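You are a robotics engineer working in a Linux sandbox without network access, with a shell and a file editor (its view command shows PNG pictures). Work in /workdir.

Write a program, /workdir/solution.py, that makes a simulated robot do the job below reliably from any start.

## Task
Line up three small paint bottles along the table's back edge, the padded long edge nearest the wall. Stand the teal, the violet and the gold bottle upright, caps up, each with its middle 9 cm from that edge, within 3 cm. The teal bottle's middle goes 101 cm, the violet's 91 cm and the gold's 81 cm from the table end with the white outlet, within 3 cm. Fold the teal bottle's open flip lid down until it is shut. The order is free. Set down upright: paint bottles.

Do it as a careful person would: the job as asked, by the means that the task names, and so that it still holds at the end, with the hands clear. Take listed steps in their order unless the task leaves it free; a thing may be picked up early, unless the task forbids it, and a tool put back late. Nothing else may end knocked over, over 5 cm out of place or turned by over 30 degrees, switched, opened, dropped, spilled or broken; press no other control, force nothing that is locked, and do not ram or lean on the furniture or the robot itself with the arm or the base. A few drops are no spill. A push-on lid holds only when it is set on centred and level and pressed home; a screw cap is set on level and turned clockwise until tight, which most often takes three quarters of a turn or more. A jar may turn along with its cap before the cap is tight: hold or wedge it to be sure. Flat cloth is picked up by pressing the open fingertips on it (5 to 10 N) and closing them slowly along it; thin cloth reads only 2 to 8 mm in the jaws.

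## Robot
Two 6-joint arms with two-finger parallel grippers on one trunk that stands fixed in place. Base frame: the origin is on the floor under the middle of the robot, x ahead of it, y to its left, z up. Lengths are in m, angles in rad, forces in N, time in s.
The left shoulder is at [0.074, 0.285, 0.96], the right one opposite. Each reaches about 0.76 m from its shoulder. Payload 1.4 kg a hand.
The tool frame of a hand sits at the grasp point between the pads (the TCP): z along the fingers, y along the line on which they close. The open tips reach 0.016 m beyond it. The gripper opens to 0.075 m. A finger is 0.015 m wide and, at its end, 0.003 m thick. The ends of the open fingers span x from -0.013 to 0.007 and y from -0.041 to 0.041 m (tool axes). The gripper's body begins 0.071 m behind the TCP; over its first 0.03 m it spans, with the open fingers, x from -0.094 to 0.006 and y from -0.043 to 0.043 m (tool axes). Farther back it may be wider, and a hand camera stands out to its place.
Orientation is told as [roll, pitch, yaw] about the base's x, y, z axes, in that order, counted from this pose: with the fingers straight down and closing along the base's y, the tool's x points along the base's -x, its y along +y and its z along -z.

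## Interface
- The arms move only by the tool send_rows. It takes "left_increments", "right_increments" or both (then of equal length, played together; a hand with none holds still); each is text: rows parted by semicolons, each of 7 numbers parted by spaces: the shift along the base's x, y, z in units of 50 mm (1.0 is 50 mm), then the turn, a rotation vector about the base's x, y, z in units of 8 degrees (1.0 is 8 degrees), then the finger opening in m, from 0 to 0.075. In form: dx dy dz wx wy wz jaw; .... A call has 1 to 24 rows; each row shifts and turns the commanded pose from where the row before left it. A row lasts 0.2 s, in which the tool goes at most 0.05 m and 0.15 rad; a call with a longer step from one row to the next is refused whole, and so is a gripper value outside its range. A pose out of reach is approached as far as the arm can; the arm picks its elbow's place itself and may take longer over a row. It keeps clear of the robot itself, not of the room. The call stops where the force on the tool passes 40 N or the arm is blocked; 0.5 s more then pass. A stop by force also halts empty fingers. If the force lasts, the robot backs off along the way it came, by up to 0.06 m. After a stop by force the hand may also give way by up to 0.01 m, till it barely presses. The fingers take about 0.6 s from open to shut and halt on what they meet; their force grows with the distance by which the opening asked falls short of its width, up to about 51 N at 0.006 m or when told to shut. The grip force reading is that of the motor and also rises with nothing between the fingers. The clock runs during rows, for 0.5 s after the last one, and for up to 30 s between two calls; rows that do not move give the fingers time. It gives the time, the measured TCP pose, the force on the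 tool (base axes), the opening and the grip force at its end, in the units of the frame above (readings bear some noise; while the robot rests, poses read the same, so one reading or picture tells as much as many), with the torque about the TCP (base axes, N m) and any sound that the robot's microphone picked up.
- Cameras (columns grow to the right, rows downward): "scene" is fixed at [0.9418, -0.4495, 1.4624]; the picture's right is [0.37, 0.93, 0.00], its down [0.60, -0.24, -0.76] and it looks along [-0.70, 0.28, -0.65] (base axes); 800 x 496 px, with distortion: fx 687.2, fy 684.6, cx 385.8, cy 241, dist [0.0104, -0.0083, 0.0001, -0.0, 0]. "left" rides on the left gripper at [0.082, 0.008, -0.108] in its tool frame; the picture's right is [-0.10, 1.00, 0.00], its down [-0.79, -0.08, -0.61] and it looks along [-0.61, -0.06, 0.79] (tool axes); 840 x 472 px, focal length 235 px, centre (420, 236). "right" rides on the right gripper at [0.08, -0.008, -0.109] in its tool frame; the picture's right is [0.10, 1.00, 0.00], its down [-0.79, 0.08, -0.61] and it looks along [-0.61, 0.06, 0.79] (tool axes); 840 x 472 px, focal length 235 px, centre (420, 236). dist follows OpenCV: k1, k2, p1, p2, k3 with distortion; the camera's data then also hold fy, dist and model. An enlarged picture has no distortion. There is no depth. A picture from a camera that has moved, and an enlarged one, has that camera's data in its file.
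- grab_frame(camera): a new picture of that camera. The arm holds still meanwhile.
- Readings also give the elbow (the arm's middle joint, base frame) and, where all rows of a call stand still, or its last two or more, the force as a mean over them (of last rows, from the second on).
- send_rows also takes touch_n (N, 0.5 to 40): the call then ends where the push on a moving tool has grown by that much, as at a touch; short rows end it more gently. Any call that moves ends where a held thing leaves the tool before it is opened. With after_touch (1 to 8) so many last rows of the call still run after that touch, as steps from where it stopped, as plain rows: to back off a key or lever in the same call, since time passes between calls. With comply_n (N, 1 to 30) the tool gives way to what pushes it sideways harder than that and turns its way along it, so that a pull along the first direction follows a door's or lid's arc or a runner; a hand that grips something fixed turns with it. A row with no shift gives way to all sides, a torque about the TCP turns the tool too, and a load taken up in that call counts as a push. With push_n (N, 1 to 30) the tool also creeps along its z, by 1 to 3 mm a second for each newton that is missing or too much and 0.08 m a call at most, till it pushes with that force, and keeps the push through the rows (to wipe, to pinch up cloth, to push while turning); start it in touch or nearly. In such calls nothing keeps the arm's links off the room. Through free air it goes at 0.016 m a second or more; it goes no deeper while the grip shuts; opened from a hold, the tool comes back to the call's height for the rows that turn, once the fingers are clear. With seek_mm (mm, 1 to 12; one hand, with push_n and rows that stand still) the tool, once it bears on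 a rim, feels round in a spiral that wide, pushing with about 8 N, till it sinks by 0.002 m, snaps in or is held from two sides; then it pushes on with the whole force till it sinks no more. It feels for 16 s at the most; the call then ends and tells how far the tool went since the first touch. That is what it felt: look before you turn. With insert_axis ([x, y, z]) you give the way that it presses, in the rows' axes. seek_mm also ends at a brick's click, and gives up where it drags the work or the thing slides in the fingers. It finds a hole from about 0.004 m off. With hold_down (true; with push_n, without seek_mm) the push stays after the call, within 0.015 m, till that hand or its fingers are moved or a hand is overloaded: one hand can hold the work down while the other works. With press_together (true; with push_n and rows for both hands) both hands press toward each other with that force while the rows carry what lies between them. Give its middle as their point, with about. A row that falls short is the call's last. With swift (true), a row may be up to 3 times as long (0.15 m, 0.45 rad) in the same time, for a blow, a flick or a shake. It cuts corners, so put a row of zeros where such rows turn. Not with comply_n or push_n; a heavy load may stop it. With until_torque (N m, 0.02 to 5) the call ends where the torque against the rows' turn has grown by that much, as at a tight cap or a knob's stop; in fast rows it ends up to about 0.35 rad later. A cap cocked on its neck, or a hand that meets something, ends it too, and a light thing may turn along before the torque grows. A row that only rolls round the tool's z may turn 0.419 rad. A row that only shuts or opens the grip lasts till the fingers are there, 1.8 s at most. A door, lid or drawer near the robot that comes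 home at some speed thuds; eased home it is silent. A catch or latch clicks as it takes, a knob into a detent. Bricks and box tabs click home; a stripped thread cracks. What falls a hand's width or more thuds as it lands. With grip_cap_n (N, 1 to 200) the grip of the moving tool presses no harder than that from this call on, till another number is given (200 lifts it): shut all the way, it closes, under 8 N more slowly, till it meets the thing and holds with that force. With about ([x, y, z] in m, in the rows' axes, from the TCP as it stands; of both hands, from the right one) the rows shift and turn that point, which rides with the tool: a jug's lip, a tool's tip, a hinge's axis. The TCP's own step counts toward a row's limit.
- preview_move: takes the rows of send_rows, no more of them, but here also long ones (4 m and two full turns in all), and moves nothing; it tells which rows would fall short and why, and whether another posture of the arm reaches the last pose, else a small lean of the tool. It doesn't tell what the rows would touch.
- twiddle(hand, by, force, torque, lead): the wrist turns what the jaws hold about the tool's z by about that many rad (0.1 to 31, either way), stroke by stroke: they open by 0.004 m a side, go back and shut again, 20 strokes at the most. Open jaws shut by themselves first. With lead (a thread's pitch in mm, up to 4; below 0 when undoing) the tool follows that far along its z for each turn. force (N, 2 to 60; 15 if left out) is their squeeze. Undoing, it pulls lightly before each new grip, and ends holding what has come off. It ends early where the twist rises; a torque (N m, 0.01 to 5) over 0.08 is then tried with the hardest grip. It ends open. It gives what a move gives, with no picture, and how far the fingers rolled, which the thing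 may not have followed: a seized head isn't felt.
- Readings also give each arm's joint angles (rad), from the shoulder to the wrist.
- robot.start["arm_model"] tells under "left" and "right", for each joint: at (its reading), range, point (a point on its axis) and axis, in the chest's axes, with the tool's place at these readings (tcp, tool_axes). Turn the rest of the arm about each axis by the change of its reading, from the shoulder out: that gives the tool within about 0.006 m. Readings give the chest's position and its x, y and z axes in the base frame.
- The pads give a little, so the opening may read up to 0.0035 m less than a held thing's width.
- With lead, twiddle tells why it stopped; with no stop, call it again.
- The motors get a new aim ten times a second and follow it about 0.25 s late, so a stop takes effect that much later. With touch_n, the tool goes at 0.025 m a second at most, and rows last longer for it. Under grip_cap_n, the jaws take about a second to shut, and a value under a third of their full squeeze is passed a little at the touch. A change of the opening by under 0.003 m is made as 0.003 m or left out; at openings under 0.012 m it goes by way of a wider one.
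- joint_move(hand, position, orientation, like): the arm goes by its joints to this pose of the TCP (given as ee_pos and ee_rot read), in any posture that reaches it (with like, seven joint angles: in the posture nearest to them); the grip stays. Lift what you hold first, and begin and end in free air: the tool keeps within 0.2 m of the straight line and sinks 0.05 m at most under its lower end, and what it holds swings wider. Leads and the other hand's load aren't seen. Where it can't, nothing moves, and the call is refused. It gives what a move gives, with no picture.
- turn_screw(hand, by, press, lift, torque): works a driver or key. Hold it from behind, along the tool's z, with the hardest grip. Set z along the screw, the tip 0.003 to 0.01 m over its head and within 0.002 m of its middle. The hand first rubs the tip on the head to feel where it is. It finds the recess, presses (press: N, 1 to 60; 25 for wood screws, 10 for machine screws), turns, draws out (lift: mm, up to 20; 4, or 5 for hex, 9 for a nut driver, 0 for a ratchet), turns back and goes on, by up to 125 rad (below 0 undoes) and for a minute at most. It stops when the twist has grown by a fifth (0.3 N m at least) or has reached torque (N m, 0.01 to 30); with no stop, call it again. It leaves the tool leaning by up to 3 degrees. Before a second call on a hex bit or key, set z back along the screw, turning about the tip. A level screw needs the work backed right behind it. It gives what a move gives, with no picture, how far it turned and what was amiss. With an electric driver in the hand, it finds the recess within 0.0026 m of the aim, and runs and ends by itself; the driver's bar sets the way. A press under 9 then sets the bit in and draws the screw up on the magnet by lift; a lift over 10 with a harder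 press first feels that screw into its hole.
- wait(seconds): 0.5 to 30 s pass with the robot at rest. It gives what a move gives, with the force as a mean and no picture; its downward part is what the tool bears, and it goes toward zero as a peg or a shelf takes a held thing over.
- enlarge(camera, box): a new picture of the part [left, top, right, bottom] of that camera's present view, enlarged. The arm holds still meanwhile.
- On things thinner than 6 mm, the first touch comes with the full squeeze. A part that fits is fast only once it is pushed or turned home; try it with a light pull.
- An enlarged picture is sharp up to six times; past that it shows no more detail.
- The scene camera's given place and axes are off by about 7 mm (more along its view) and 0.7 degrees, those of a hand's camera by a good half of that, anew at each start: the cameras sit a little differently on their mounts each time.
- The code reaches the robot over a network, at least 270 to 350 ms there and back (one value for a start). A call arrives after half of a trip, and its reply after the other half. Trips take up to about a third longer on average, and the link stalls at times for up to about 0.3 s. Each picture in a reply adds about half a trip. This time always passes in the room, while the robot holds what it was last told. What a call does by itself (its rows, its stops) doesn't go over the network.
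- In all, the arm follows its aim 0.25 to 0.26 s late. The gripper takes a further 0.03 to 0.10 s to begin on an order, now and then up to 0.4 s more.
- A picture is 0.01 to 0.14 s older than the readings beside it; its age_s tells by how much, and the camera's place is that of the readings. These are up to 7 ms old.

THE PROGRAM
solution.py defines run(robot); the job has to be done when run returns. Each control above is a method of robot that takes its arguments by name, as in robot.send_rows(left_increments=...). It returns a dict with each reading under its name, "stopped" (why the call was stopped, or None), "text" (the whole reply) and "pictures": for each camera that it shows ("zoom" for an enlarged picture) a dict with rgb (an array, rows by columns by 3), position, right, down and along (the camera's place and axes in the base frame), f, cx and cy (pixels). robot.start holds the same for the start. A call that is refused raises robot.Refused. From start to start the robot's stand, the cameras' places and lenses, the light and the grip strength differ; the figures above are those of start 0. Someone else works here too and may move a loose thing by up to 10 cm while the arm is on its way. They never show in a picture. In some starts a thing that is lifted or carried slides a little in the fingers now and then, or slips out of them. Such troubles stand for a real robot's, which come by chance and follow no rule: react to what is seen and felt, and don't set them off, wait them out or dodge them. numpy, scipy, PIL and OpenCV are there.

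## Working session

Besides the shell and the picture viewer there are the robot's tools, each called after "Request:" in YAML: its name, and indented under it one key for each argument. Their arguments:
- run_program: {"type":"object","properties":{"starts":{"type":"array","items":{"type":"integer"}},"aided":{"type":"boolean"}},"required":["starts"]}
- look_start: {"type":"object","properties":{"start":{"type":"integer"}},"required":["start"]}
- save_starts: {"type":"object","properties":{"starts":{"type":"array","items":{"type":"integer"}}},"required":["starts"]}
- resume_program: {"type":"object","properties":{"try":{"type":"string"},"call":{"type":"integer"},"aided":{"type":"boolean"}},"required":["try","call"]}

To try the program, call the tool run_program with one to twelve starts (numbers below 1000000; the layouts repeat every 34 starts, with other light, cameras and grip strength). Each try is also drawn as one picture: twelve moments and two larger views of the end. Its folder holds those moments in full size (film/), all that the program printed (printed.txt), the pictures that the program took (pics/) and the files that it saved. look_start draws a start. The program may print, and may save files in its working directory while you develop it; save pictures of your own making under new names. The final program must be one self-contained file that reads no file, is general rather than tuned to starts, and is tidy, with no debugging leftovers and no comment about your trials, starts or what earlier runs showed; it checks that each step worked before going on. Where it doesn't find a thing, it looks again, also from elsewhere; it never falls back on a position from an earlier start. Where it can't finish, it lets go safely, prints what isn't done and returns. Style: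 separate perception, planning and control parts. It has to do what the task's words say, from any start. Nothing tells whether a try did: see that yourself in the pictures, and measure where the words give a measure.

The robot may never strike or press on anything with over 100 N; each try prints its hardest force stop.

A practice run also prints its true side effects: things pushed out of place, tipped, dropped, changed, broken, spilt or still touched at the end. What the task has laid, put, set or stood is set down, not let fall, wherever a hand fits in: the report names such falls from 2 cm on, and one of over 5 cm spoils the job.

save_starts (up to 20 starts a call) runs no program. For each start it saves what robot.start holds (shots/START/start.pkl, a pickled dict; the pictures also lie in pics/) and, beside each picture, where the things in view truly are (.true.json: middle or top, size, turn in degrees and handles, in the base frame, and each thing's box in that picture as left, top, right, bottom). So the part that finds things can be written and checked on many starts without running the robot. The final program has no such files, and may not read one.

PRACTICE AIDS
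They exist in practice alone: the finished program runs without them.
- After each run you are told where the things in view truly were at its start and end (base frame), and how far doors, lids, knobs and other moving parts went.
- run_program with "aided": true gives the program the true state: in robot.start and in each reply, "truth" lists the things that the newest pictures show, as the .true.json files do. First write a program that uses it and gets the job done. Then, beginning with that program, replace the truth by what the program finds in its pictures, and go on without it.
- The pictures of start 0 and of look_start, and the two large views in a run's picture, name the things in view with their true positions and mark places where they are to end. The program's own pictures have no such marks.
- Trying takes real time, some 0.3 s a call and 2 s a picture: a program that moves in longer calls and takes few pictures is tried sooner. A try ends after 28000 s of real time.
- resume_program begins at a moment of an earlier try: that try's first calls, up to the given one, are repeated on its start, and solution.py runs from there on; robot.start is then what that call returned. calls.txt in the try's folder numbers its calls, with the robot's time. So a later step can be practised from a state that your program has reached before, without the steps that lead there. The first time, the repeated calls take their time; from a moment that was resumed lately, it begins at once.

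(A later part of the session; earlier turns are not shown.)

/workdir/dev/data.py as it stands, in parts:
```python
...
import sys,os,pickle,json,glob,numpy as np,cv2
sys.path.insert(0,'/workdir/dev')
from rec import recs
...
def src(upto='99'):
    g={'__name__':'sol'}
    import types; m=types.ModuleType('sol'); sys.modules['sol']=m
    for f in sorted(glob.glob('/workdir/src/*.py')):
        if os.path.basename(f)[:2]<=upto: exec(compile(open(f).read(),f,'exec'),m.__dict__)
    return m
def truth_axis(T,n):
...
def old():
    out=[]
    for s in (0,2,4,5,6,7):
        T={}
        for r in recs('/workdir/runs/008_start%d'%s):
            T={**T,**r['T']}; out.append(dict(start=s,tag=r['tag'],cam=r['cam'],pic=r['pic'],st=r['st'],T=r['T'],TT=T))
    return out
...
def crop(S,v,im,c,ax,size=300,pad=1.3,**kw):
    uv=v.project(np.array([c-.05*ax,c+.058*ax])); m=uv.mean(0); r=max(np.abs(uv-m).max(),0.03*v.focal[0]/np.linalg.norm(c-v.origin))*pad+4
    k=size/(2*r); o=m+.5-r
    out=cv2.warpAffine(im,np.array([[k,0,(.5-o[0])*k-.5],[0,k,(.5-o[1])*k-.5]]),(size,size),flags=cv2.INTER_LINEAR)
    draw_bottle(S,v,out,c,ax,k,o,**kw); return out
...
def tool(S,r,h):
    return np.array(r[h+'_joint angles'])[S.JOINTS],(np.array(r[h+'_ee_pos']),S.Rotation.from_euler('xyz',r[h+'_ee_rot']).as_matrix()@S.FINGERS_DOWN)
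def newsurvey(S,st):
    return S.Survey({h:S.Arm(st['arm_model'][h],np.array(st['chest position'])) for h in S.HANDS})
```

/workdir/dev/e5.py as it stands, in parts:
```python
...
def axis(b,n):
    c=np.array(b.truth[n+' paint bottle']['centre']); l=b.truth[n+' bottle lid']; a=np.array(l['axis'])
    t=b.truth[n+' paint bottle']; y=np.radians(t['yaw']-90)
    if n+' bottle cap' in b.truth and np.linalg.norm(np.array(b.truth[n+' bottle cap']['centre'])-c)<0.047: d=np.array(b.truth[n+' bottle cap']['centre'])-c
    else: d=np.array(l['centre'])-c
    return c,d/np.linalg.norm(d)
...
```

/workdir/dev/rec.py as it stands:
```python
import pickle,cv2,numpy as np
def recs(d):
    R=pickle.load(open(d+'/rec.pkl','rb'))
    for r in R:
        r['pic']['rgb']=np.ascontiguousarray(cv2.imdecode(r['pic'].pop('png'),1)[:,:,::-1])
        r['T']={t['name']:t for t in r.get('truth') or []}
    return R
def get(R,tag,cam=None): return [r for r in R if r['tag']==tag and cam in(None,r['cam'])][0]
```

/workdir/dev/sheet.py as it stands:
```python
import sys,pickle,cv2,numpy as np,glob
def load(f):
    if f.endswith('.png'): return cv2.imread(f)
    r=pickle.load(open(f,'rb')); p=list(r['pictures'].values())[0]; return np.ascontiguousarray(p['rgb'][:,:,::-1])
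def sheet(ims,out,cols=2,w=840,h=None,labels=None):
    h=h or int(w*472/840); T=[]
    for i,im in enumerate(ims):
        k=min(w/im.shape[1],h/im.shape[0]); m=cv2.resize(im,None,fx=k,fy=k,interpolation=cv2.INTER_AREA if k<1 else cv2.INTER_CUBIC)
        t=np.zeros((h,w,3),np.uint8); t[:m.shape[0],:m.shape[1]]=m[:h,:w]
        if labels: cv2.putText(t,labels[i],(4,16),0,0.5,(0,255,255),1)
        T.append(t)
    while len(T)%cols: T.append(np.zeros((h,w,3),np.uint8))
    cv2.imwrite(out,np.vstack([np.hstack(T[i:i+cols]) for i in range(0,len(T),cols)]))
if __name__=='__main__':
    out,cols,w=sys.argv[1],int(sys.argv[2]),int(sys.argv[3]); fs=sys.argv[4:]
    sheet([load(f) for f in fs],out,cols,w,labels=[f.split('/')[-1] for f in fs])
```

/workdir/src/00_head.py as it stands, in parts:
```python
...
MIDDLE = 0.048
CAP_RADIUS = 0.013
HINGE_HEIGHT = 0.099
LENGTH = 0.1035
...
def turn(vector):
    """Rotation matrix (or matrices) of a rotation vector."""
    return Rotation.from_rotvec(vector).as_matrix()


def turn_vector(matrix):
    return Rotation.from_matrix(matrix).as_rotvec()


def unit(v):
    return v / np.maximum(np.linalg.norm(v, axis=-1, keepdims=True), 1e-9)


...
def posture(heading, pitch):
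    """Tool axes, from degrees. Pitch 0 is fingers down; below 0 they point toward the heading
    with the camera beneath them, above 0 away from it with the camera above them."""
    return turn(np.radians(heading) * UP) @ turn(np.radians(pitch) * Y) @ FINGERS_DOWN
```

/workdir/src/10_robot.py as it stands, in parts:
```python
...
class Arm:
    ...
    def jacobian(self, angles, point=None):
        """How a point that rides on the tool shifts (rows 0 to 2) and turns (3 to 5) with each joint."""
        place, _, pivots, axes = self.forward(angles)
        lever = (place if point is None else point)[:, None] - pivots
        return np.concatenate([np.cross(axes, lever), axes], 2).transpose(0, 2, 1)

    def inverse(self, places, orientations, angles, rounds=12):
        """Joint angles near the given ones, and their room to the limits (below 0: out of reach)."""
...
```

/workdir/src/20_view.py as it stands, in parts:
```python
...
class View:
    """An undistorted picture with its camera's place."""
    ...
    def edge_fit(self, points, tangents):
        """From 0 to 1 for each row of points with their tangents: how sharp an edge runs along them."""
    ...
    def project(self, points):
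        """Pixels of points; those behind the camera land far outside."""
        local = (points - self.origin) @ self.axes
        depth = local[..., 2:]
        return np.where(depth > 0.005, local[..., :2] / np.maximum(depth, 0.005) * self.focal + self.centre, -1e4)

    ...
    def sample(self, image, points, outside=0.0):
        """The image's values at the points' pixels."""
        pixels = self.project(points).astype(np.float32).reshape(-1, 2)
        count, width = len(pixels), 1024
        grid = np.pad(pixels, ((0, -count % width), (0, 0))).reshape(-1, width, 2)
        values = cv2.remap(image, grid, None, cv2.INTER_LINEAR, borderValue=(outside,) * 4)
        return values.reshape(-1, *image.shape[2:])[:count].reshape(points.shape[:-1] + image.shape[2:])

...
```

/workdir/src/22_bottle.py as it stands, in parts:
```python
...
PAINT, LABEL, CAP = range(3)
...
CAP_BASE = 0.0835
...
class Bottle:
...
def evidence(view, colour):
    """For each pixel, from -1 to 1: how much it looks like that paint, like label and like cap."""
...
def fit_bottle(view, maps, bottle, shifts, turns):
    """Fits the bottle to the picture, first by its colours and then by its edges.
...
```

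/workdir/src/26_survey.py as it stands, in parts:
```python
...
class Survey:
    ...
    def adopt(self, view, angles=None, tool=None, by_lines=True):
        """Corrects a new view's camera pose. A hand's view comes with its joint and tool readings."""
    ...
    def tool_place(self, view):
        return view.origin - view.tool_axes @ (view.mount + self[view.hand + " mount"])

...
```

```bash
cd /workdir; cat > /tmp/r4.py <<'E'
import sys,re; sys.path.insert(0,'/workdir/dev')
from data import *
S=src('40')
st=pickle.load(open('/workdir/shots/1/start.pkl','rb')); arm=newsurvey(S,st).arms['left']
L=[l for f in ('010','011') for l in open('runs/%s_start1/log.txt'%f) if l.startswith('t=') and ' left ' in l]
P=[]
for l in L:
    t=float(l[2:].split()[0]); b=re.findall(r'\[([^\]]*)\]',l); f=lambda s:np.array([float(x) for x in s.replace(',',' ').split()])
    if t>=68: P.append((t,f(b[0]),f(b[1])/1e3,np.radians(f(b[2])),f(b[3])))
Rend=S.Rotation.from_euler('xyz',[1.319,-1.436,-2.571]).as_matrix()@S.FINGERS_DOWN
R=S.posture(np.degrees(np.arctan2(-.9326,.361)),-70); Rc=R.copy()
p=P[0][1]+P[0][2]; c=p.copy(); q=np.array([[0.764,0.719,2.159,-1.271,1.087,-0.147]])
for t,tg,e,w,F in P[1:]:
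    c=c+tg-p; p=tg+e; R=S.turn(w)@R
    qm,_=arm.inverse(p[None],R[None],q,40); qc,_=arm.inverse(c[None],Rc[None],q,40)
    J=arm.jacobian(qm)[0]; tau=J[:3].T@(-F); tz=J[:3].T@np.array([0,0,-1.])
    print(t,((c-p)*1e3).round(0),np.degrees(S.turn_vector(Rc@R.T)).round(1),'dq',(qc-qm)[0],'tau',tau.round(2),F)
print(np.degrees(S.turn_vector(Rend@R.T)), qm, tz)
E
python /tmp/r4.py
```

```text
70.9 [-0.  1. -1.] [-0.  -0.   0.1] dq [-0.001 -0.001  0.007 -0.006  0.001  0.   ] tau [ 0.53  1.01  0.41  0.24 -0.06  0.02] [-0.2  1.8  2.1]
73.4 [-2.  3. -4.] [ 0.2  0.2 -0. ] dq [-0.002  0.     0.015 -0.01  -0.002 -0.001] tau [ 0.14  1.02  0.88  0.44 -0.02  0.02] [ 0.5 -0.2  1.9]
75.8 [-3.  4. -5.] [ 0.5  0.5 -0.1] dq [-0.001 -0.002  0.019 -0.004 -0.003 -0.001] tau [-0.22  1.21  0.93  0.48  0.1  -0.01] [-0.2 -0.4  2.3]
78.3 [-4.  5. -9.] [ 1.1  1.1 -0.2] dq [-0.002  0.003  0.016  0.009 -0.005 -0.002] tau [0.08 1.5  1.26 0.64 0.01 0.02] [ 0.5 -0.4  2.8]
80.7 [ -5.   6. -14.] [ 1.6  1.5 -0.1] dq [-0.003  0.008  0.019  0.012 -0.004 -0.003] tau [ 0.48  2.06  1.62  0.84 -0.08  0.04] [0.9 0.3 3.9]
83.2 [ -7.   9. -18.] [2.3 2.1 0.1] dq [-0.003  0.007  0.026  0.022 -0.    -0.003] tau [ 0.5   1.41  1.05  0.56 -0.1   0.04] [0.7 0.6 2.7]
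85.8 [ -8.  11. -23.] [3.  2.8 0.1] dq [-0.003  0.01   0.03   0.033 -0.    -0.003] tau [ 0.34  2.57  2.33  1.17 -0.09  0.06] [ 1.6 -1.   4.7]
88.3 [-10.  13. -28.] [3.7 3.5 0.2] dq [-0.004  0.014  0.033  0.043  0.001 -0.002] tau [-0.58  2.74  2.29  1.19  0.2  -0.02] [ 0.  -1.7  5.1]
90.7 [-11.  14. -33.] [4.3 4.1 0.1] dq [-0.005  0.019  0.035  0.052 -0.002 -0.003] tau [-0.35  2.71  1.81  1.04  0.21 -0.03] [-0.9  0.1  5.3]
93.2 [-12.  16. -37.] [5.  4.7 0.4] dq [-0.004  0.022  0.035  0.064  0.004 -0.003] tau [-0.71  3.14  2.18  1.25  0.31 -0.05] [-1.2 -0.6  6.1]
95.7 [-12.  17. -42.] [5.6 5.2 0.5] dq [-0.005  0.028  0.035  0.072  0.005 -0.004] tau [0.36 3.66 2.54 1.47 0.01 0.04] [0.2 0.8 7.1]
98.2 [-13.  19. -46.] [6.4 5.9 0.8] dq [-0.004  0.03   0.036  0.088  0.011 -0.004] tau [-0.79  3.69  1.94  1.33  0.45 -0.08] [-2.9  1.3  7.5]
100.6 [-14.  21. -51.] [7.2 6.6 0.9] dq [-0.006  0.032  0.038  0.102  0.012 -0.006] tau [-0.48  4.03  2.78  1.64  0.25 -0.02] [-0.9 -0.3  7.8]
103.1 [-15.  24. -56.] [7.9 7.2 1.1] dq [-0.007  0.035  0.043  0.112  0.014 -0.007] tau [0.08 4.66 2.89 1.84 0.16 0.01] [-1.   1.5  9.2]
105.2 [-16.  27. -64.] [9.1 8.3 1.4] dq [-0.01   0.04   0.046  0.133  0.017 -0.009] tau [-0.81  5.04  3.38  2.08  0.36 -0.03] [-1.5 -0.5  9.8]
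107.6 [-16.  31. -71.] [10.4  9.2  1.8] dq [-0.012  0.044  0.048  0.154  0.022 -0.012] tau [-1.17  4.81  3.1   1.99  0.46 -0.06] [-2.2 -0.7  9.4]
110.1 [-17.  34. -79.] [11.5 10.2  2.2] dq [-0.016  0.05   0.052  0.172  0.026 -0.015] tau [-0.89  5.71  3.59  2.38  0.4  -0.04] [-2.1  0.  11.2]
112.5 [-16.  38. -86.] [12.6 11.2  2.8] dq [-0.019  0.054  0.054  0.193  0.035 -0.018] tau [-1.31  6.27  4.08  2.66  0.48 -0.05] [-2.2 -1.1 12.2]
115.0 [-16.  41. -92.] [13.5 11.9  3.3] dq [-0.023  0.058  0.054  0.211  0.04  -0.021] tau [-1.51  5.63  3.27  2.36  0.59 -0.09] [-3.4 -0.2 11.2]
117.5 [-15.  44. -99.] [14.6 12.9  4. ] dq [-0.025  0.066  0.055  0.228  0.05  -0.024] tau [-2.03  7.1   4.12  3.    0.74 -0.11] [-4.3 -0.6 14.1]
[ 0.097 -0.182 -0.146] [[ 0.766  0.72   2.161 -1.273  1.089 -0.144]] [0.    0.518 0.344 0.223 0.003 0.006]
```

```bash
cd /workdir; cat > /tmp/r5.py <<'E'
import sys; sys.path.insert(0,'/workdir/dev')
from data import *
O=old()
print([(o['tag'],o['cam']) for o in O if o['start']==0])
ims=[];L=[]
for o in O:
    if o['start']==0 and o['cam']!='scene' and 'teal' in o['tag']:
        ims.append(o['pic']['rgb'][:260,230:610,::-1]); L.append(o['tag']+' '+o['cam'])
sheet(ims,'/workdir/my/a.png',4,400,274,labels=L)
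E
python /tmp/r5.py
```

```text
[('over', 'left'), ('over2', 'left'), ('end0', 'left'), ('end1', 'left'), ('end2', 'left'), ('over', 'right'), ('over', 'scene'), ('far_gold', 'left'), ('aim0_gold', 'left'), ('aim1_gold', 'left'), ('at_gold', 'left'), ('grip_gold', 'left'), ('carry0_gold', 'left'), ('carry3_gold', 'left'), ('down_gold', 'left'), ('off_gold', 'left'), ('after_gold', 'scene'), ('far_violet', 'right'), ('aim0_violet', 'right'), ('aim1_violet', 'right'), ('at_violet', 'right'), ('grip_violet', 'right'), ('carry0_violet', 'right'), ('carry3_violet', 'right'), ('down_violet', 'right'), ('off_violet', 'right'), ('after_violet', 'scene'), ('far_teal', 'right'), ('aim0_teal', 'right'), ('aim1_teal', 'right'), ('at_teal', 'right'), ('grip_teal', 'right'), ('carry0_teal', 'right'), ('carry3_teal', 'right'), ('down_teal', 'right'), ('lid', 'left'), ('lid', 'right'), ('off_teal', 'right'), ('after_teal', 'scene'), ('final', 'right'), ('final', 'left')]
```

View /workdir/my/a.png

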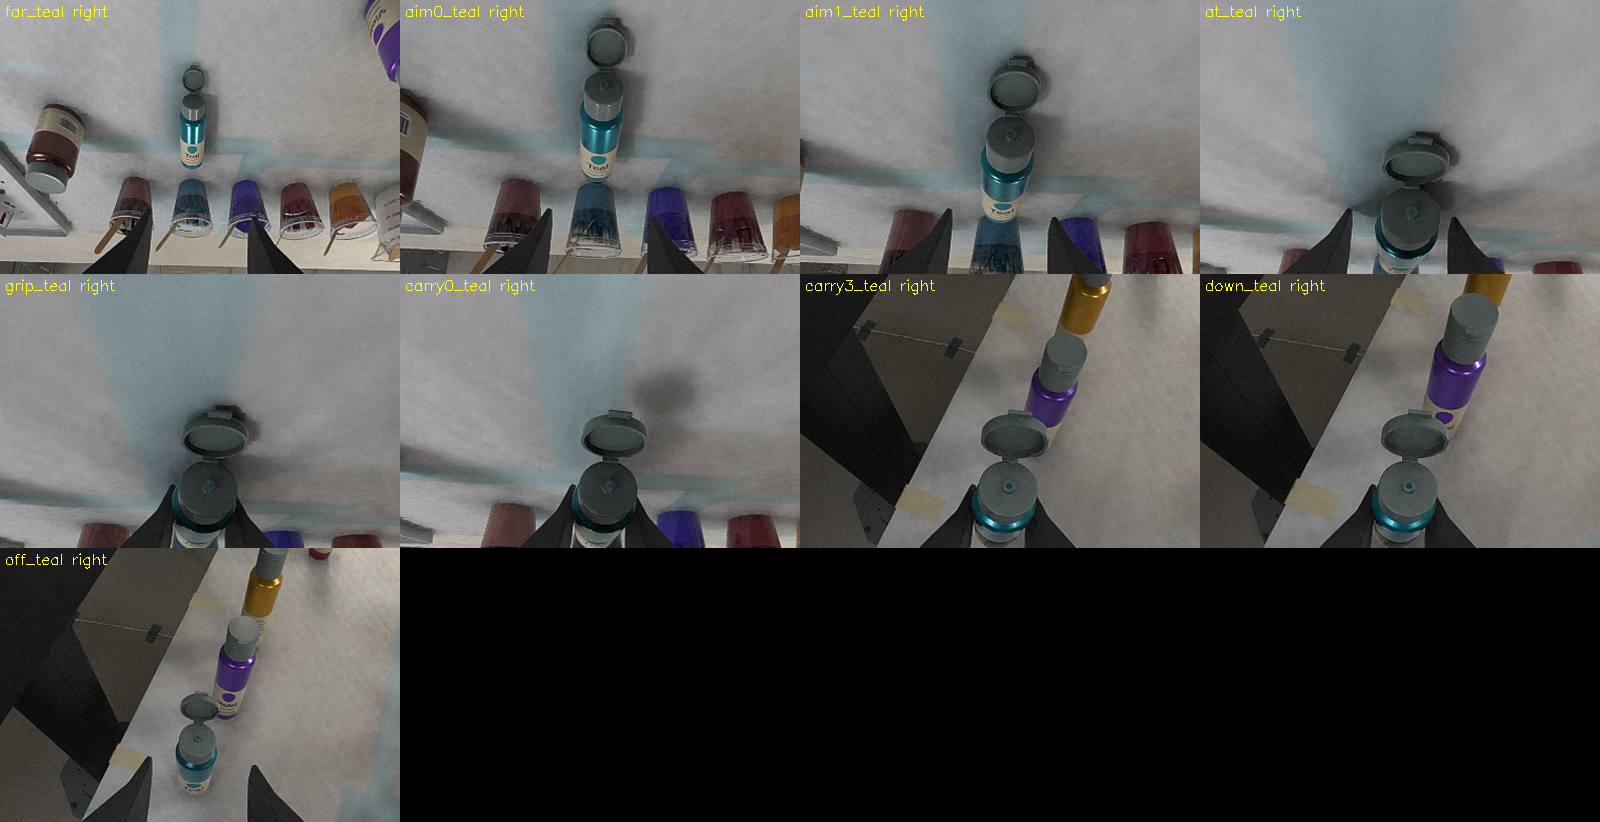

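```bash
cd /workdir; cat > src/23_lid.py <<'E'


def find_lid(view, bottle):
    """The way in which the open lid folds, from its hinge across the cap; None if none stands up."""
    frame = np.linalg.svd(bottle.axis[None])[2][1:]
    bearing, angle = (np.radians(grid).reshape(-1, 1) for grid in np.meshgrid(np.arange(0, 360, 4), np.arange(45, 151, 7)))
    fold = np.hstack([np.cos(bearing), np.sin(bearing)]) @ frame
    out, across = np.cos(angle) * fold + np.sin(angle) * bottle.axis, np.cross(bottle.axis, fold)
    crown = bottle.middle + (HINGE_HEIGHT - MIDDLE) * bottle.axis
    centres, back = crown + CAP_RADIUS * (out - fold) + 0.001 * out, np.cross(out, across)
    t = np.linspace(0, 2 * np.pi, 36, endpoint=False)[:, None]
    spokes = np.cos(t) * out[:, None] + np.sin(t) * across[:, None]
    facing = (back * unit(view.origin - centres)).sum(1)
    rims = [centres[:, None] + depth * back[:, None] + CAP_RADIUS * spokes for depth in (0, LENGTH - HINGE_HEIGHT)]
    tangents = np.cross(back[:, None], spokes) * CAP_RADIUS * t[1]
    edges = sum(view.edge_fit(rim, tangents) for rim in rims) / 2

    grey = evidence(view, bottle.colour)[CAP].copy()
    cap = crown + CAP_RADIUS * np.hstack([np.cos(t), np.sin(t)]) @ frame
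    cap = view.project(np.vstack([cap, cap + (CAP_BASE - HINGE_HEIGHT) * bottle.axis]))
    cv2.fillConvexPoly(grey, cv2.convexHull(np.int32(np.round(cap))), 0.0)
    disc = np.concatenate([centres[:, None] + 0.002 * back[:, None] + r * spokes for r in (0.005, 0.009, 0.0115)], 1)
    merit = view.sample(grey, disc).mean(1) * (0.25 + 0.75 * np.abs(facing)) * edges
    best = np.argmax(merit)
    return fold[best], np.degrees(angle[best, 0]), merit[best]
E
cat > /tmp/r6.py <<'E'
import os; os.environ['OMP_NUM_THREADS']='1'
import sys; sys.path.insert(0,'/workdir/dev')
from data import *
S=src('40'); O=old()
def job(s):
    sv=None; out=[]; rnd=np.random.default_rng(s)
    for o in O:
        if o['start']!=s or o['cam']=='scene': continue
        h=o['cam']; 
        if sv is None: sv=newsurvey(S,o['st'])
        tag,_,col=o['tag'].partition('_')
        v=S.View(o['pic'],h); sv.adopt(v,*tool(S,o['st'],h),by_lines=tag not in('at','grip','carry0','aim1'))
        if tag not in('grip','carry0','carry3','down'): continue
        ta=truth_axis(o['T'],col)
        if ta is None: continue
        c,ax=ta
        R=v.tool_axes; p=sv.tool_place(v); a0=R@S.posture(0,50).T@S.UP
        maps=S.evidence(v,col); res=[]
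        for k in range(3):
            n=np.cross(R[:,1],a0); a=S.turn(R[:,1]*(0 if k==0 else rnd.choice([-1,1])*0.2))@a0
            m=p-0.008*a+(0 if k==0 else a*rnd.choice([-1,1])*.008+n*rnd.choice([-1,1])*.004)
            b=S.fit_bottle(v,maps,S.Bottle(col,m,a,col=='teal'),[.008*a,.005*n,.003*R[:,1]],[.15*R[:,1],.015*n])
            res.append(b)
        b=res[0]; n=np.cross(R[:,1],ax)
        line='%d %-14s nominal tilt %5.1f | '%(s,o['tag'],np.degrees(a0@n))+' '.join('tilt %5.1f lat %4.1f along %5.1f n %5.1f L %.2f |'%(np.degrees(b.axis@n),np.degrees(b.axis@R[:,1]-ax@R[:,1]),(b.middle-c)@ax*1e3,(b.middle-c)@n*1e3,b.likeness) for b in res)
        f,al,me=S.find_lid(v,b); line+=' lid %.0f %.0f %.2f'%(np.degrees(np.arctan2(f@R[:,1],f@n)),al,me)
        out.append((line,crop(S,v,v.rgb[:,:,::-1],b.middle,b.axis,260,1.6,top=b.top) if tag=='carry3' else None))
    return out
from multiprocessing import Pool
with Pool(2) as P: R=sum(P.map(job,(0,2,4,5,6,7)),[])
for l,_ in R:
    if 'carry3' in l or 'down' in l: print(l)
sheet([i for _,i in R if i is not None],'/workdir/my/a.png',6,260,260)
E
time python /tmp/r6.py
```

```text
0 carry3_gold    nominal tilt  -0.2 | tilt  -0.2 lat -1.8 along   2.4 n  -8.8 L 0.50 | tilt  -0.2 lat -1.6 along   2.8 n  -8.6 L 0.50 | tilt  -0.2 lat -1.6 along   2.8 n  -8.6 L 0.50 | lid -166 52 0.04
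0 down_gold      nominal tilt   0.9 | tilt   0.6 lat -1.9 along   2.9 n -10.5 L 0.49 | tilt   6.3 lat -1.8 along   5.0 n -14.1 L 0.53 | tilt   6.3 lat -1.8 along   5.0 n -14.1 L 0.53 | lid -166 52 0.04
0 carry3_violet  nominal tilt  -0.1 | tilt   4.7 lat -0.0 along  -2.5 n -11.0 L 0.31 | tilt  -1.1 lat -0.3 along  -4.7 n  -7.5 L 0.35 | tilt  -1.1 lat -0.3 along  -4.7 n  -7.5 L 0.35 | lid -8 45 0.01
0 down_violet    nominal tilt   0.4 | tilt   4.5 lat  0.2 along  -3.6 n -13.2 L 0.31 | tilt  -0.6 lat  0.2 along  -5.8 n -10.2 L 0.36 | tilt   4.3 lat -0.2 along  -3.6 n -12.9 L 0.31 | lid -14 45 0.01
0 carry3_teal    nominal tilt   0.5 | tilt  10.5 lat  1.0 along  -0.7 n -12.4 L 0.50 | tilt  10.3 lat  0.2 along  -1.0 n -12.3 L 0.53 | tilt   2.8 lat  0.2 along   0.2 n  -5.1 L 0.34 | lid 1 108 0.20
0 down_teal      nominal tilt   0.1 | tilt  10.1 lat -0.6 along  -1.6 n -12.7 L 0.51 | tilt   9.9 lat -1.5 along  -1.2 n -12.3 L 0.53 | tilt   9.9 lat -1.6 along  -1.4 n -12.4 L 0.53 | lid 0 108 0.27
2 carry3_gold    nominal tilt   5.0 | tilt   7.9 lat  0.2 along -10.8 n -12.8 L 0.57 | tilt   7.9 lat  0.1 along -10.9 n -12.9 L 0.57 | tilt   1.3 lat -0.4 along -13.7 n  -9.0 L 0.50 | lid 12 45 0.01
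2 down_gold      nominal tilt   4.9 | tilt   7.7 lat -0.6 along -11.6 n -14.3 L 0.58 | tilt   1.0 lat -0.9 along -14.5 n -10.3 L 0.52 | tilt   7.8 lat -0.6 along -11.6 n -14.3 L 0.58 | lid 24 45 0.00
2 carry3_violet  nominal tilt   3.9 | tilt  12.3 lat  0.2 along  -2.5 n -18.5 L 0.44 | tilt   0.0 lat  0.0 along  -8.7 n -11.6 L 0.41 | tilt   0.0 lat  0.0 along  -8.7 n -11.6 L 0.41 | lid 5 45 0.00
2 down_violet    nominal tilt   4.5 | tilt  12.1 lat  1.0 along  -5.8 n -22.6 L 0.39 | tilt  12.1 lat  0.9 along  -5.5 n -22.5 L 0.39 | tilt  12.1 lat  0.9 along  -5.5 n -22.5 L 0.39 | lid 25 45 -0.00
2 carry3_teal    nominal tilt   2.5 | tilt  10.9 lat  0.8 along  -4.8 n -16.1 L 0.56 | tilt  10.8 lat  0.9 along  -5.3 n -16.2 L 0.55 | tilt  10.7 lat  0.2 along  -4.8 n -16.0 L 0.56 | lid -10 108 0.26
2 down_teal      nominal tilt   3.2 | tilt  12.0 lat  1.3 along  -5.0 n -17.5 L 0.56 | tilt   7.7 lat  0.7 along   2.9 n  -8.9 L 0.31 | tilt  12.0 lat  1.4 along  -5.2 n -17.6 L 0.56 | lid -6 108 0.27
4 carry3_gold    nominal tilt  -0.8 | tilt  -0.1 lat -0.2 along  -6.9 n  -4.6 L 0.56 | tilt   8.7 lat  0.7 along  -1.6 n  -9.5 L 0.62 | tilt  -0.1 lat  0.0 along  -6.2 n  -4.4 L 0.55 | lid -164 45 0.03
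4 down_gold      nominal tilt  -0.2 | tilt   4.6 lat -0.1 along  -4.7 n  -8.3 L 0.57 | tilt   4.2 lat  0.5 along  -4.2 n  -7.8 L 0.57 | tilt   9.0 lat  0.6 along  -2.0 n -10.9 L 0.61 | lid 16 45 0.00
4 carry3_violet  nominal tilt  -0.7 | tilt  -0.9 lat  0.4 along  -9.6 n  -2.9 L 0.39 | tilt   8.2 lat  0.3 along  -5.8 n  -8.7 L 0.40 | tilt   8.2 lat  0.5 along  -5.9 n  -8.7 L 0.40 | lid 171 45 0.05
4 down_violet    nominal tilt   0.5 | tilt   4.9 lat -0.4 along  -6.6 n  -6.4 L 0.32 | tilt   0.7 lat  0.2 along  -9.0 n  -4.5 L 0.38 | tilt   9.4 lat  0.2 along  -5.8 n -10.3 L 0.40 | lid -13 45 0.01
4 carry3_teal    nominal tilt  -1.5 | tilt   8.2 lat -0.4 along  -6.1 n  -8.6 L 0.53 | tilt   5.2 lat  0.4 along   2.2 n  -1.6 L 0.34 | tilt   8.2 lat -0.6 along  -5.7 n  -8.4 L 0.53 | lid 3 101 0.26
4 down_teal      nominal tilt  -0.5 | tilt   9.9 lat  2.2 along  -5.0 n -10.2 L 0.52 | tilt   9.2 lat  0.6 along  -5.1 n  -9.7 L 0.53 | tilt   2.6 lat  1.2 along  -3.8 n  -3.0 L 0.39 | lid 6 108 0.24
5 carry3_gold    nominal tilt   4.5 | tilt   0.8 lat -1.0 along -12.3 n  -9.2 L 0.50 | tilt   7.6 lat -0.1 along  -9.9 n -13.2 L 0.55 | tilt   0.7 lat -0.9 along -12.4 n  -9.0 L 0.50 | lid -168 59 0.03
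5 down_gold      nominal tilt   4.5 | tilt   0.3 lat -1.4 along -13.4 n  -9.9 L 0.50 | tilt   0.5 lat -1.1 along -12.7 n  -9.7 L 0.50 | tilt   7.9 lat -0.8 along -10.5 n -14.3 L 0.55 | lid -168 59 0.03
5 carry3_violet  nominal tilt   2.1 | tilt   0.6 lat -0.4 along  -2.4 n  -8.0 L 0.29 | tilt  12.4 lat  0.1 along   4.9 n -13.9 L 0.41 | tilt   1.1 lat -0.1 along  -0.5 n  -7.5 L 0.28 | lid 173 45 0.05
5 down_violet    nominal tilt   1.5 | tilt  12.0 lat  0.7 along   5.0 n -15.5 L 0.40 | tilt  11.2 lat  1.0 along   2.5 n -16.4 L 0.36 | tilt  11.2 lat  1.0 along   2.5 n -16.4 L 0.36 | lid -5 52 0.01
5 carry3_teal    nominal tilt   0.2 | tilt  10.6 lat  1.0 along   2.3 n -13.2 L 0.48 | tilt  10.5 lat  0.3 along   2.0 n -13.1 L 0.50 | tilt   0.5 lat  0.1 along  -1.7 n  -7.1 L 0.29 | lid 5 108 0.19
5 down_teal      nominal tilt  -0.7 | tilt   9.8 lat  1.2 along   2.4 n -12.7 L 0.48 | tilt  -0.1 lat  0.6 along  -1.0 n  -6.7 L 0.28 | tilt   2.1 lat  0.6 along   3.4 n  -5.4 L 0.29 | lid 4 108 0.21
6 carry3_gold    nominal tilt  -3.1 | tilt   0.7 lat -0.3 along  16.4 n   4.1 L 0.56 | tilt   0.6 lat -0.4 along  16.6 n   4.1 L 0.56 | tilt   0.6 lat -0.4 along  16.6 n   4.1 L 0.56 | lid -166 45 0.04
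6 down_gold      nominal tilt  -3.8 | tilt   0.4 lat  0.7 along  17.4 n   4.2 L 0.53 | tilt   0.3 lat  1.0 along  17.5 n   4.2 L 0.53 | tilt   0.6 lat  1.3 along  18.3 n   4.4 L 0.54 | lid -164 45 0.02
6 carry3_violet  nominal tilt  -1.5 | tilt   7.6 lat  0.5 along  -8.2 n  -4.5 L 0.50 | tilt   7.4 lat  0.3 along  -8.2 n  -4.4 L 0.49 | tilt   2.0 lat  0.4 along  -6.4 n   1.5 L 0.35 | lid -18 52 0.00
6 down_violet    nominal tilt  -0.9 | tilt   8.2 lat -0.0 along  -8.1 n  -5.2 L 0.50 | tilt   8.2 lat  0.6 along  -8.4 n  -5.3 L 0.48 | tilt   2.6 lat  0.1 along  -7.0 n   0.6 L 0.33 | lid -15 52 0.00
6 carry3_teal    nominal tilt   0.2 | tilt   9.2 lat -1.1 along  -7.4 n  -3.4 L 0.54 | tilt   6.4 lat -1.8 along   0.9 n   3.5 L 0.31 | tilt  -0.4 lat -1.1 along -13.0 n   1.9 L 0.34 | lid -9 108 0.26
6 down_teal      nominal tilt   0.9 | tilt   9.9 lat  0.1 along  -7.8 n  -4.4 L 0.53 | tilt  11.9 lat -0.7 along  -7.0 n  -5.9 L 0.62 | tilt   7.5 lat  0.3 along   1.6 n   2.7 L 0.29 | lid -10 108 0.26
7 carry3_gold    nominal tilt  -1.5 | tilt   1.3 lat -1.5 along   5.1 n  -7.1 L 0.53 | tilt   8.8 lat -1.0 along   8.7 n -11.6 L 0.57 | tilt   0.6 lat -0.6 along   5.9 n  -6.1 L 0.55 | lid -170 45 0.05
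7 down_gold      nominal tilt  -1.8 | tilt   3.4 lat -1.1 along   7.5 n -10.2 L 0.53 | tilt   0.2 lat -0.8 along   6.1 n  -8.3 L 0.54 | tilt   0.9 lat -1.3 along   6.1 n  -8.9 L 0.53 | lid -167 45 0.01
7 carry3_violet  nominal tilt   1.5 | tilt   0.7 lat  1.1 along   2.9 n   3.6 L 0.34 | tilt  10.4 lat  1.9 along   5.2 n  -3.7 L 0.36 | tilt   6.1 lat  2.1 along   4.4 n  -0.2 L 0.30 | lid 177 52 0.02
7 down_violet    nominal tilt   1.7 | tilt   6.0 lat  1.5 along   4.3 n  -1.8 L 0.30 | tilt   6.3 lat  1.8 along   4.4 n  -2.1 L 0.31 | tilt  10.8 lat  1.9 along   5.6 n  -5.6 L 0.36 | lid 171 45 0.03
7 carry3_teal    nominal tilt   0.8 | tilt  10.5 lat -1.0 along   5.4 n  -0.6 L 0.45 | tilt  11.2 lat -1.6 along   4.7 n  -1.5 L 0.48 | tilt   0.3 lat -1.1 along   1.0 n   5.2 L 0.27 | lid -8 108 0.12
7 down_teal      nominal tilt   1.5 | tilt   4.1 lat -0.3 along   1.5 n   0.5 L 0.30 | tilt   4.0 lat -0.3 along   1.6 n   0.5 L 0.30 | tilt  11.1 lat -0.7 along   6.6 n  -2.2 L 0.49 | lid -9 101 0.20
real	0m45.662s
user	1m25.775s
sys	0m0.548s
```

View /workdir/my/a.png

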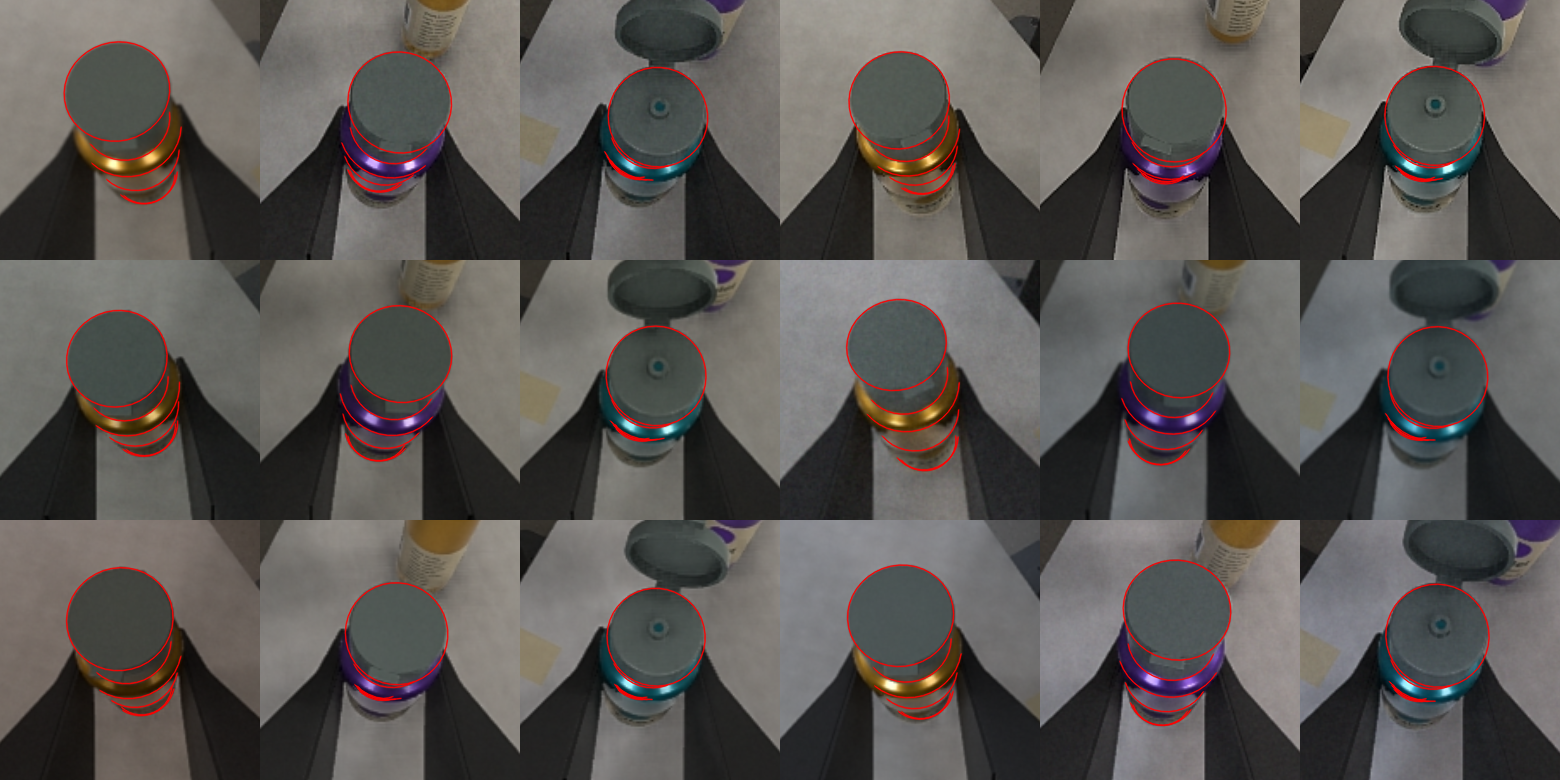

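```bash
cd /workdir; ls runs/004_start1/pics | grep png | tr '\n' ' '; echo; ls runs/008_start0/film runs/002_start1/pics | tr '\n' ' '; python - <<'E'
import sys; sys.path.insert(0,'/workdir/dev')
from data import *
fs=sorted(glob.glob('/workdir/runs/008_start[04]/film/*.png'))
print(cv2.imread(fs[0]).shape)
sheet([cv2.imread(f) for f in fs[:24]],'/workdir/my/a.png',4,400,248,labels=[f[-20:] for f in fs[:24]])
E
```

```text
000_left.png 000_right.png 000_scene.png 004_left.png 009_left.png 013_left.png 017_right.png 020_right.png 021_zoom.png 022_scene.png 025_right.png 028_right.png 029_scene.png 031_right.png 033_right.png 034_zoom.png 041_right.png 042_scene.png 044_right.png 045_zoom.png 046_scene.png 
runs/002_start1/pics: 000_left.json 000_left.png 000_right.json 000_right.png 000_scene.json 000_scene.png  runs/008_start0/film: 00_0s.png 01_10s.png 02_25s.png 03_36s.png 04_55s.png 05_64s.png 06_83s.png 07_95s.png 08_111s.png 09_125s.png 10_152s.png 11_154s.png (400, 640, 3)
```

View /workdir/my/a.png

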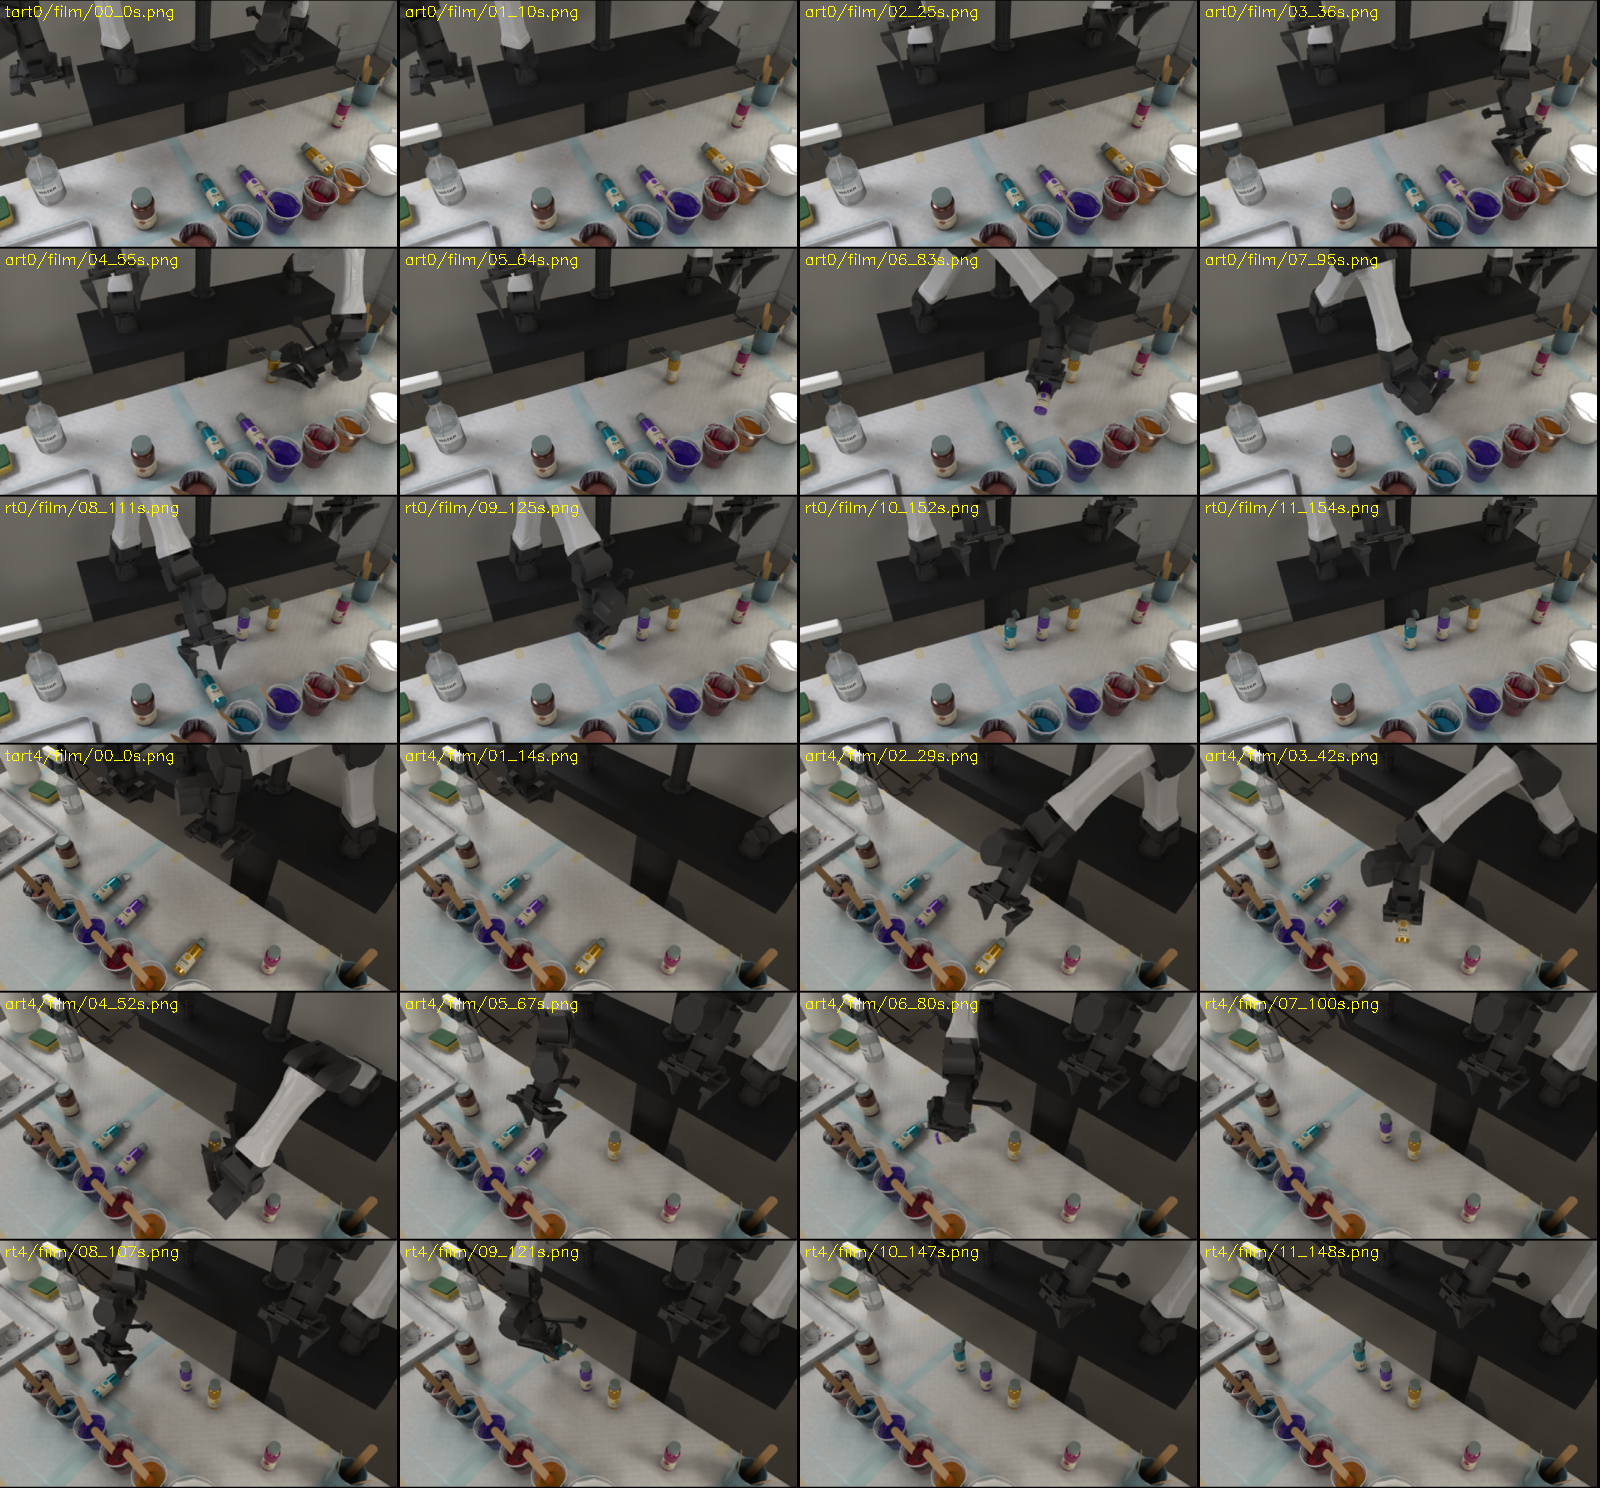

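```bash
cd /workdir; cat > /tmp/r7.py <<'E'
import os; os.environ['OMP_NUM_THREADS']='1'
import sys; sys.path.insert(0,'/workdir/dev')
from data import *
S=src('40'); O=old()
def job(s):
    sv=None; out=[]
    for o in O:
        if o['start']!=s or o['cam']=='scene': continue
        h=o['cam']; 
        if sv is None: sv=newsurvey(S,o['st'])
        tag,_,col=o['tag'].partition('_')
        v=S.View(o['pic'],h); sv.adopt(v,*tool(S,o['st'],h),by_lines=tag not in('at','grip','carry0','aim1'))
        if tag not in('grip','carry0','carry3','down'): continue
        ta=truth_axis(o['T'],col)
        if ta is None: continue
        c,ax=ta
        R=v.tool_axes; p=sv.tool_place(v); a0=R@S.posture(0,50).T@S.UP
        ax=S.unit(ax-R[:,1]*(ax@R[:,1])); n=np.cross(R[:,1],ax)
        b=S.fit_bottle(v,S.evidence(v,col),S.Bottle(col,p-.008*ax,ax,col=='teal'),[.008*ax,.005*n,.003*R[:,1]],[])
        out.append(dict(s=s,tag=tag,col=col,v=v,b=b,R=R,p=p,a0=a0))
    return out
from multiprocessing import Pool
def job2(s): return [{**d,'v':d['v'].__dict__,'b':d['b'].__dict__} for d in job(s)]
with Pool(2) as P: R=sum(P.map(job2,(0,2,4,5,6,7)),[])
for d in R: d['v']={k:x for k,x in d['v'].items() if k not in('colours','slopes')}
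pickle.dump(R,open('/tmp/held.pkl','wb'))
E
python /tmp/r7.py; cat > /tmp/r8.py <<'E'
import sys; sys.path.insert(0,'/workdir/dev')
from data import *
S=src('40')
def held():
    R=pickle.load(open('/tmp/held.pkl','rb'))
    for d in R:
        v=S.View.__new__(S.View); v.__dict__.update(d['v']); d['v']=v; d['b']=S.Bottle(**d['b'])
    return R
if __name__=='__main__':
  ims=[];L=[]
  for d in held():
    if d['tag'] not in('carry3','down'): continue
    v,b,y=d['v'],d['b'],d['R'][:,1]
    crown=b.middle+(b.top-S.MIDDLE)*b.axis
    t=np.radians(np.arange(-20,20,.2)); A=S.turn(t[:,None]*y)@b.axis; N=np.cross(y,A); N*=np.sign((v.origin-crown)@N[100])
    w=np.radians(np.arange(-60,61,1.))
    P=(crown-(b.top-.002)*A)[:,None]+.0163*(np.cos(w)[:,None]*N[:,None]+np.sin(w)[:,None]*y)
    im=np.uint8(np.clip(v.sample(v.colours,P)*200,0,255))[:,:,::-1].copy(); im[100,:12]=(0,0,255); im[100,-12:]=(0,0,255)
    ims.append(im); L.append('%d %s'%(d['s'],d['col']))
  sheet(ims,'/workdir/my/a.png',12,133,220,labels=L)
E
python /tmp/r8.py
```

```text
(no output)
```

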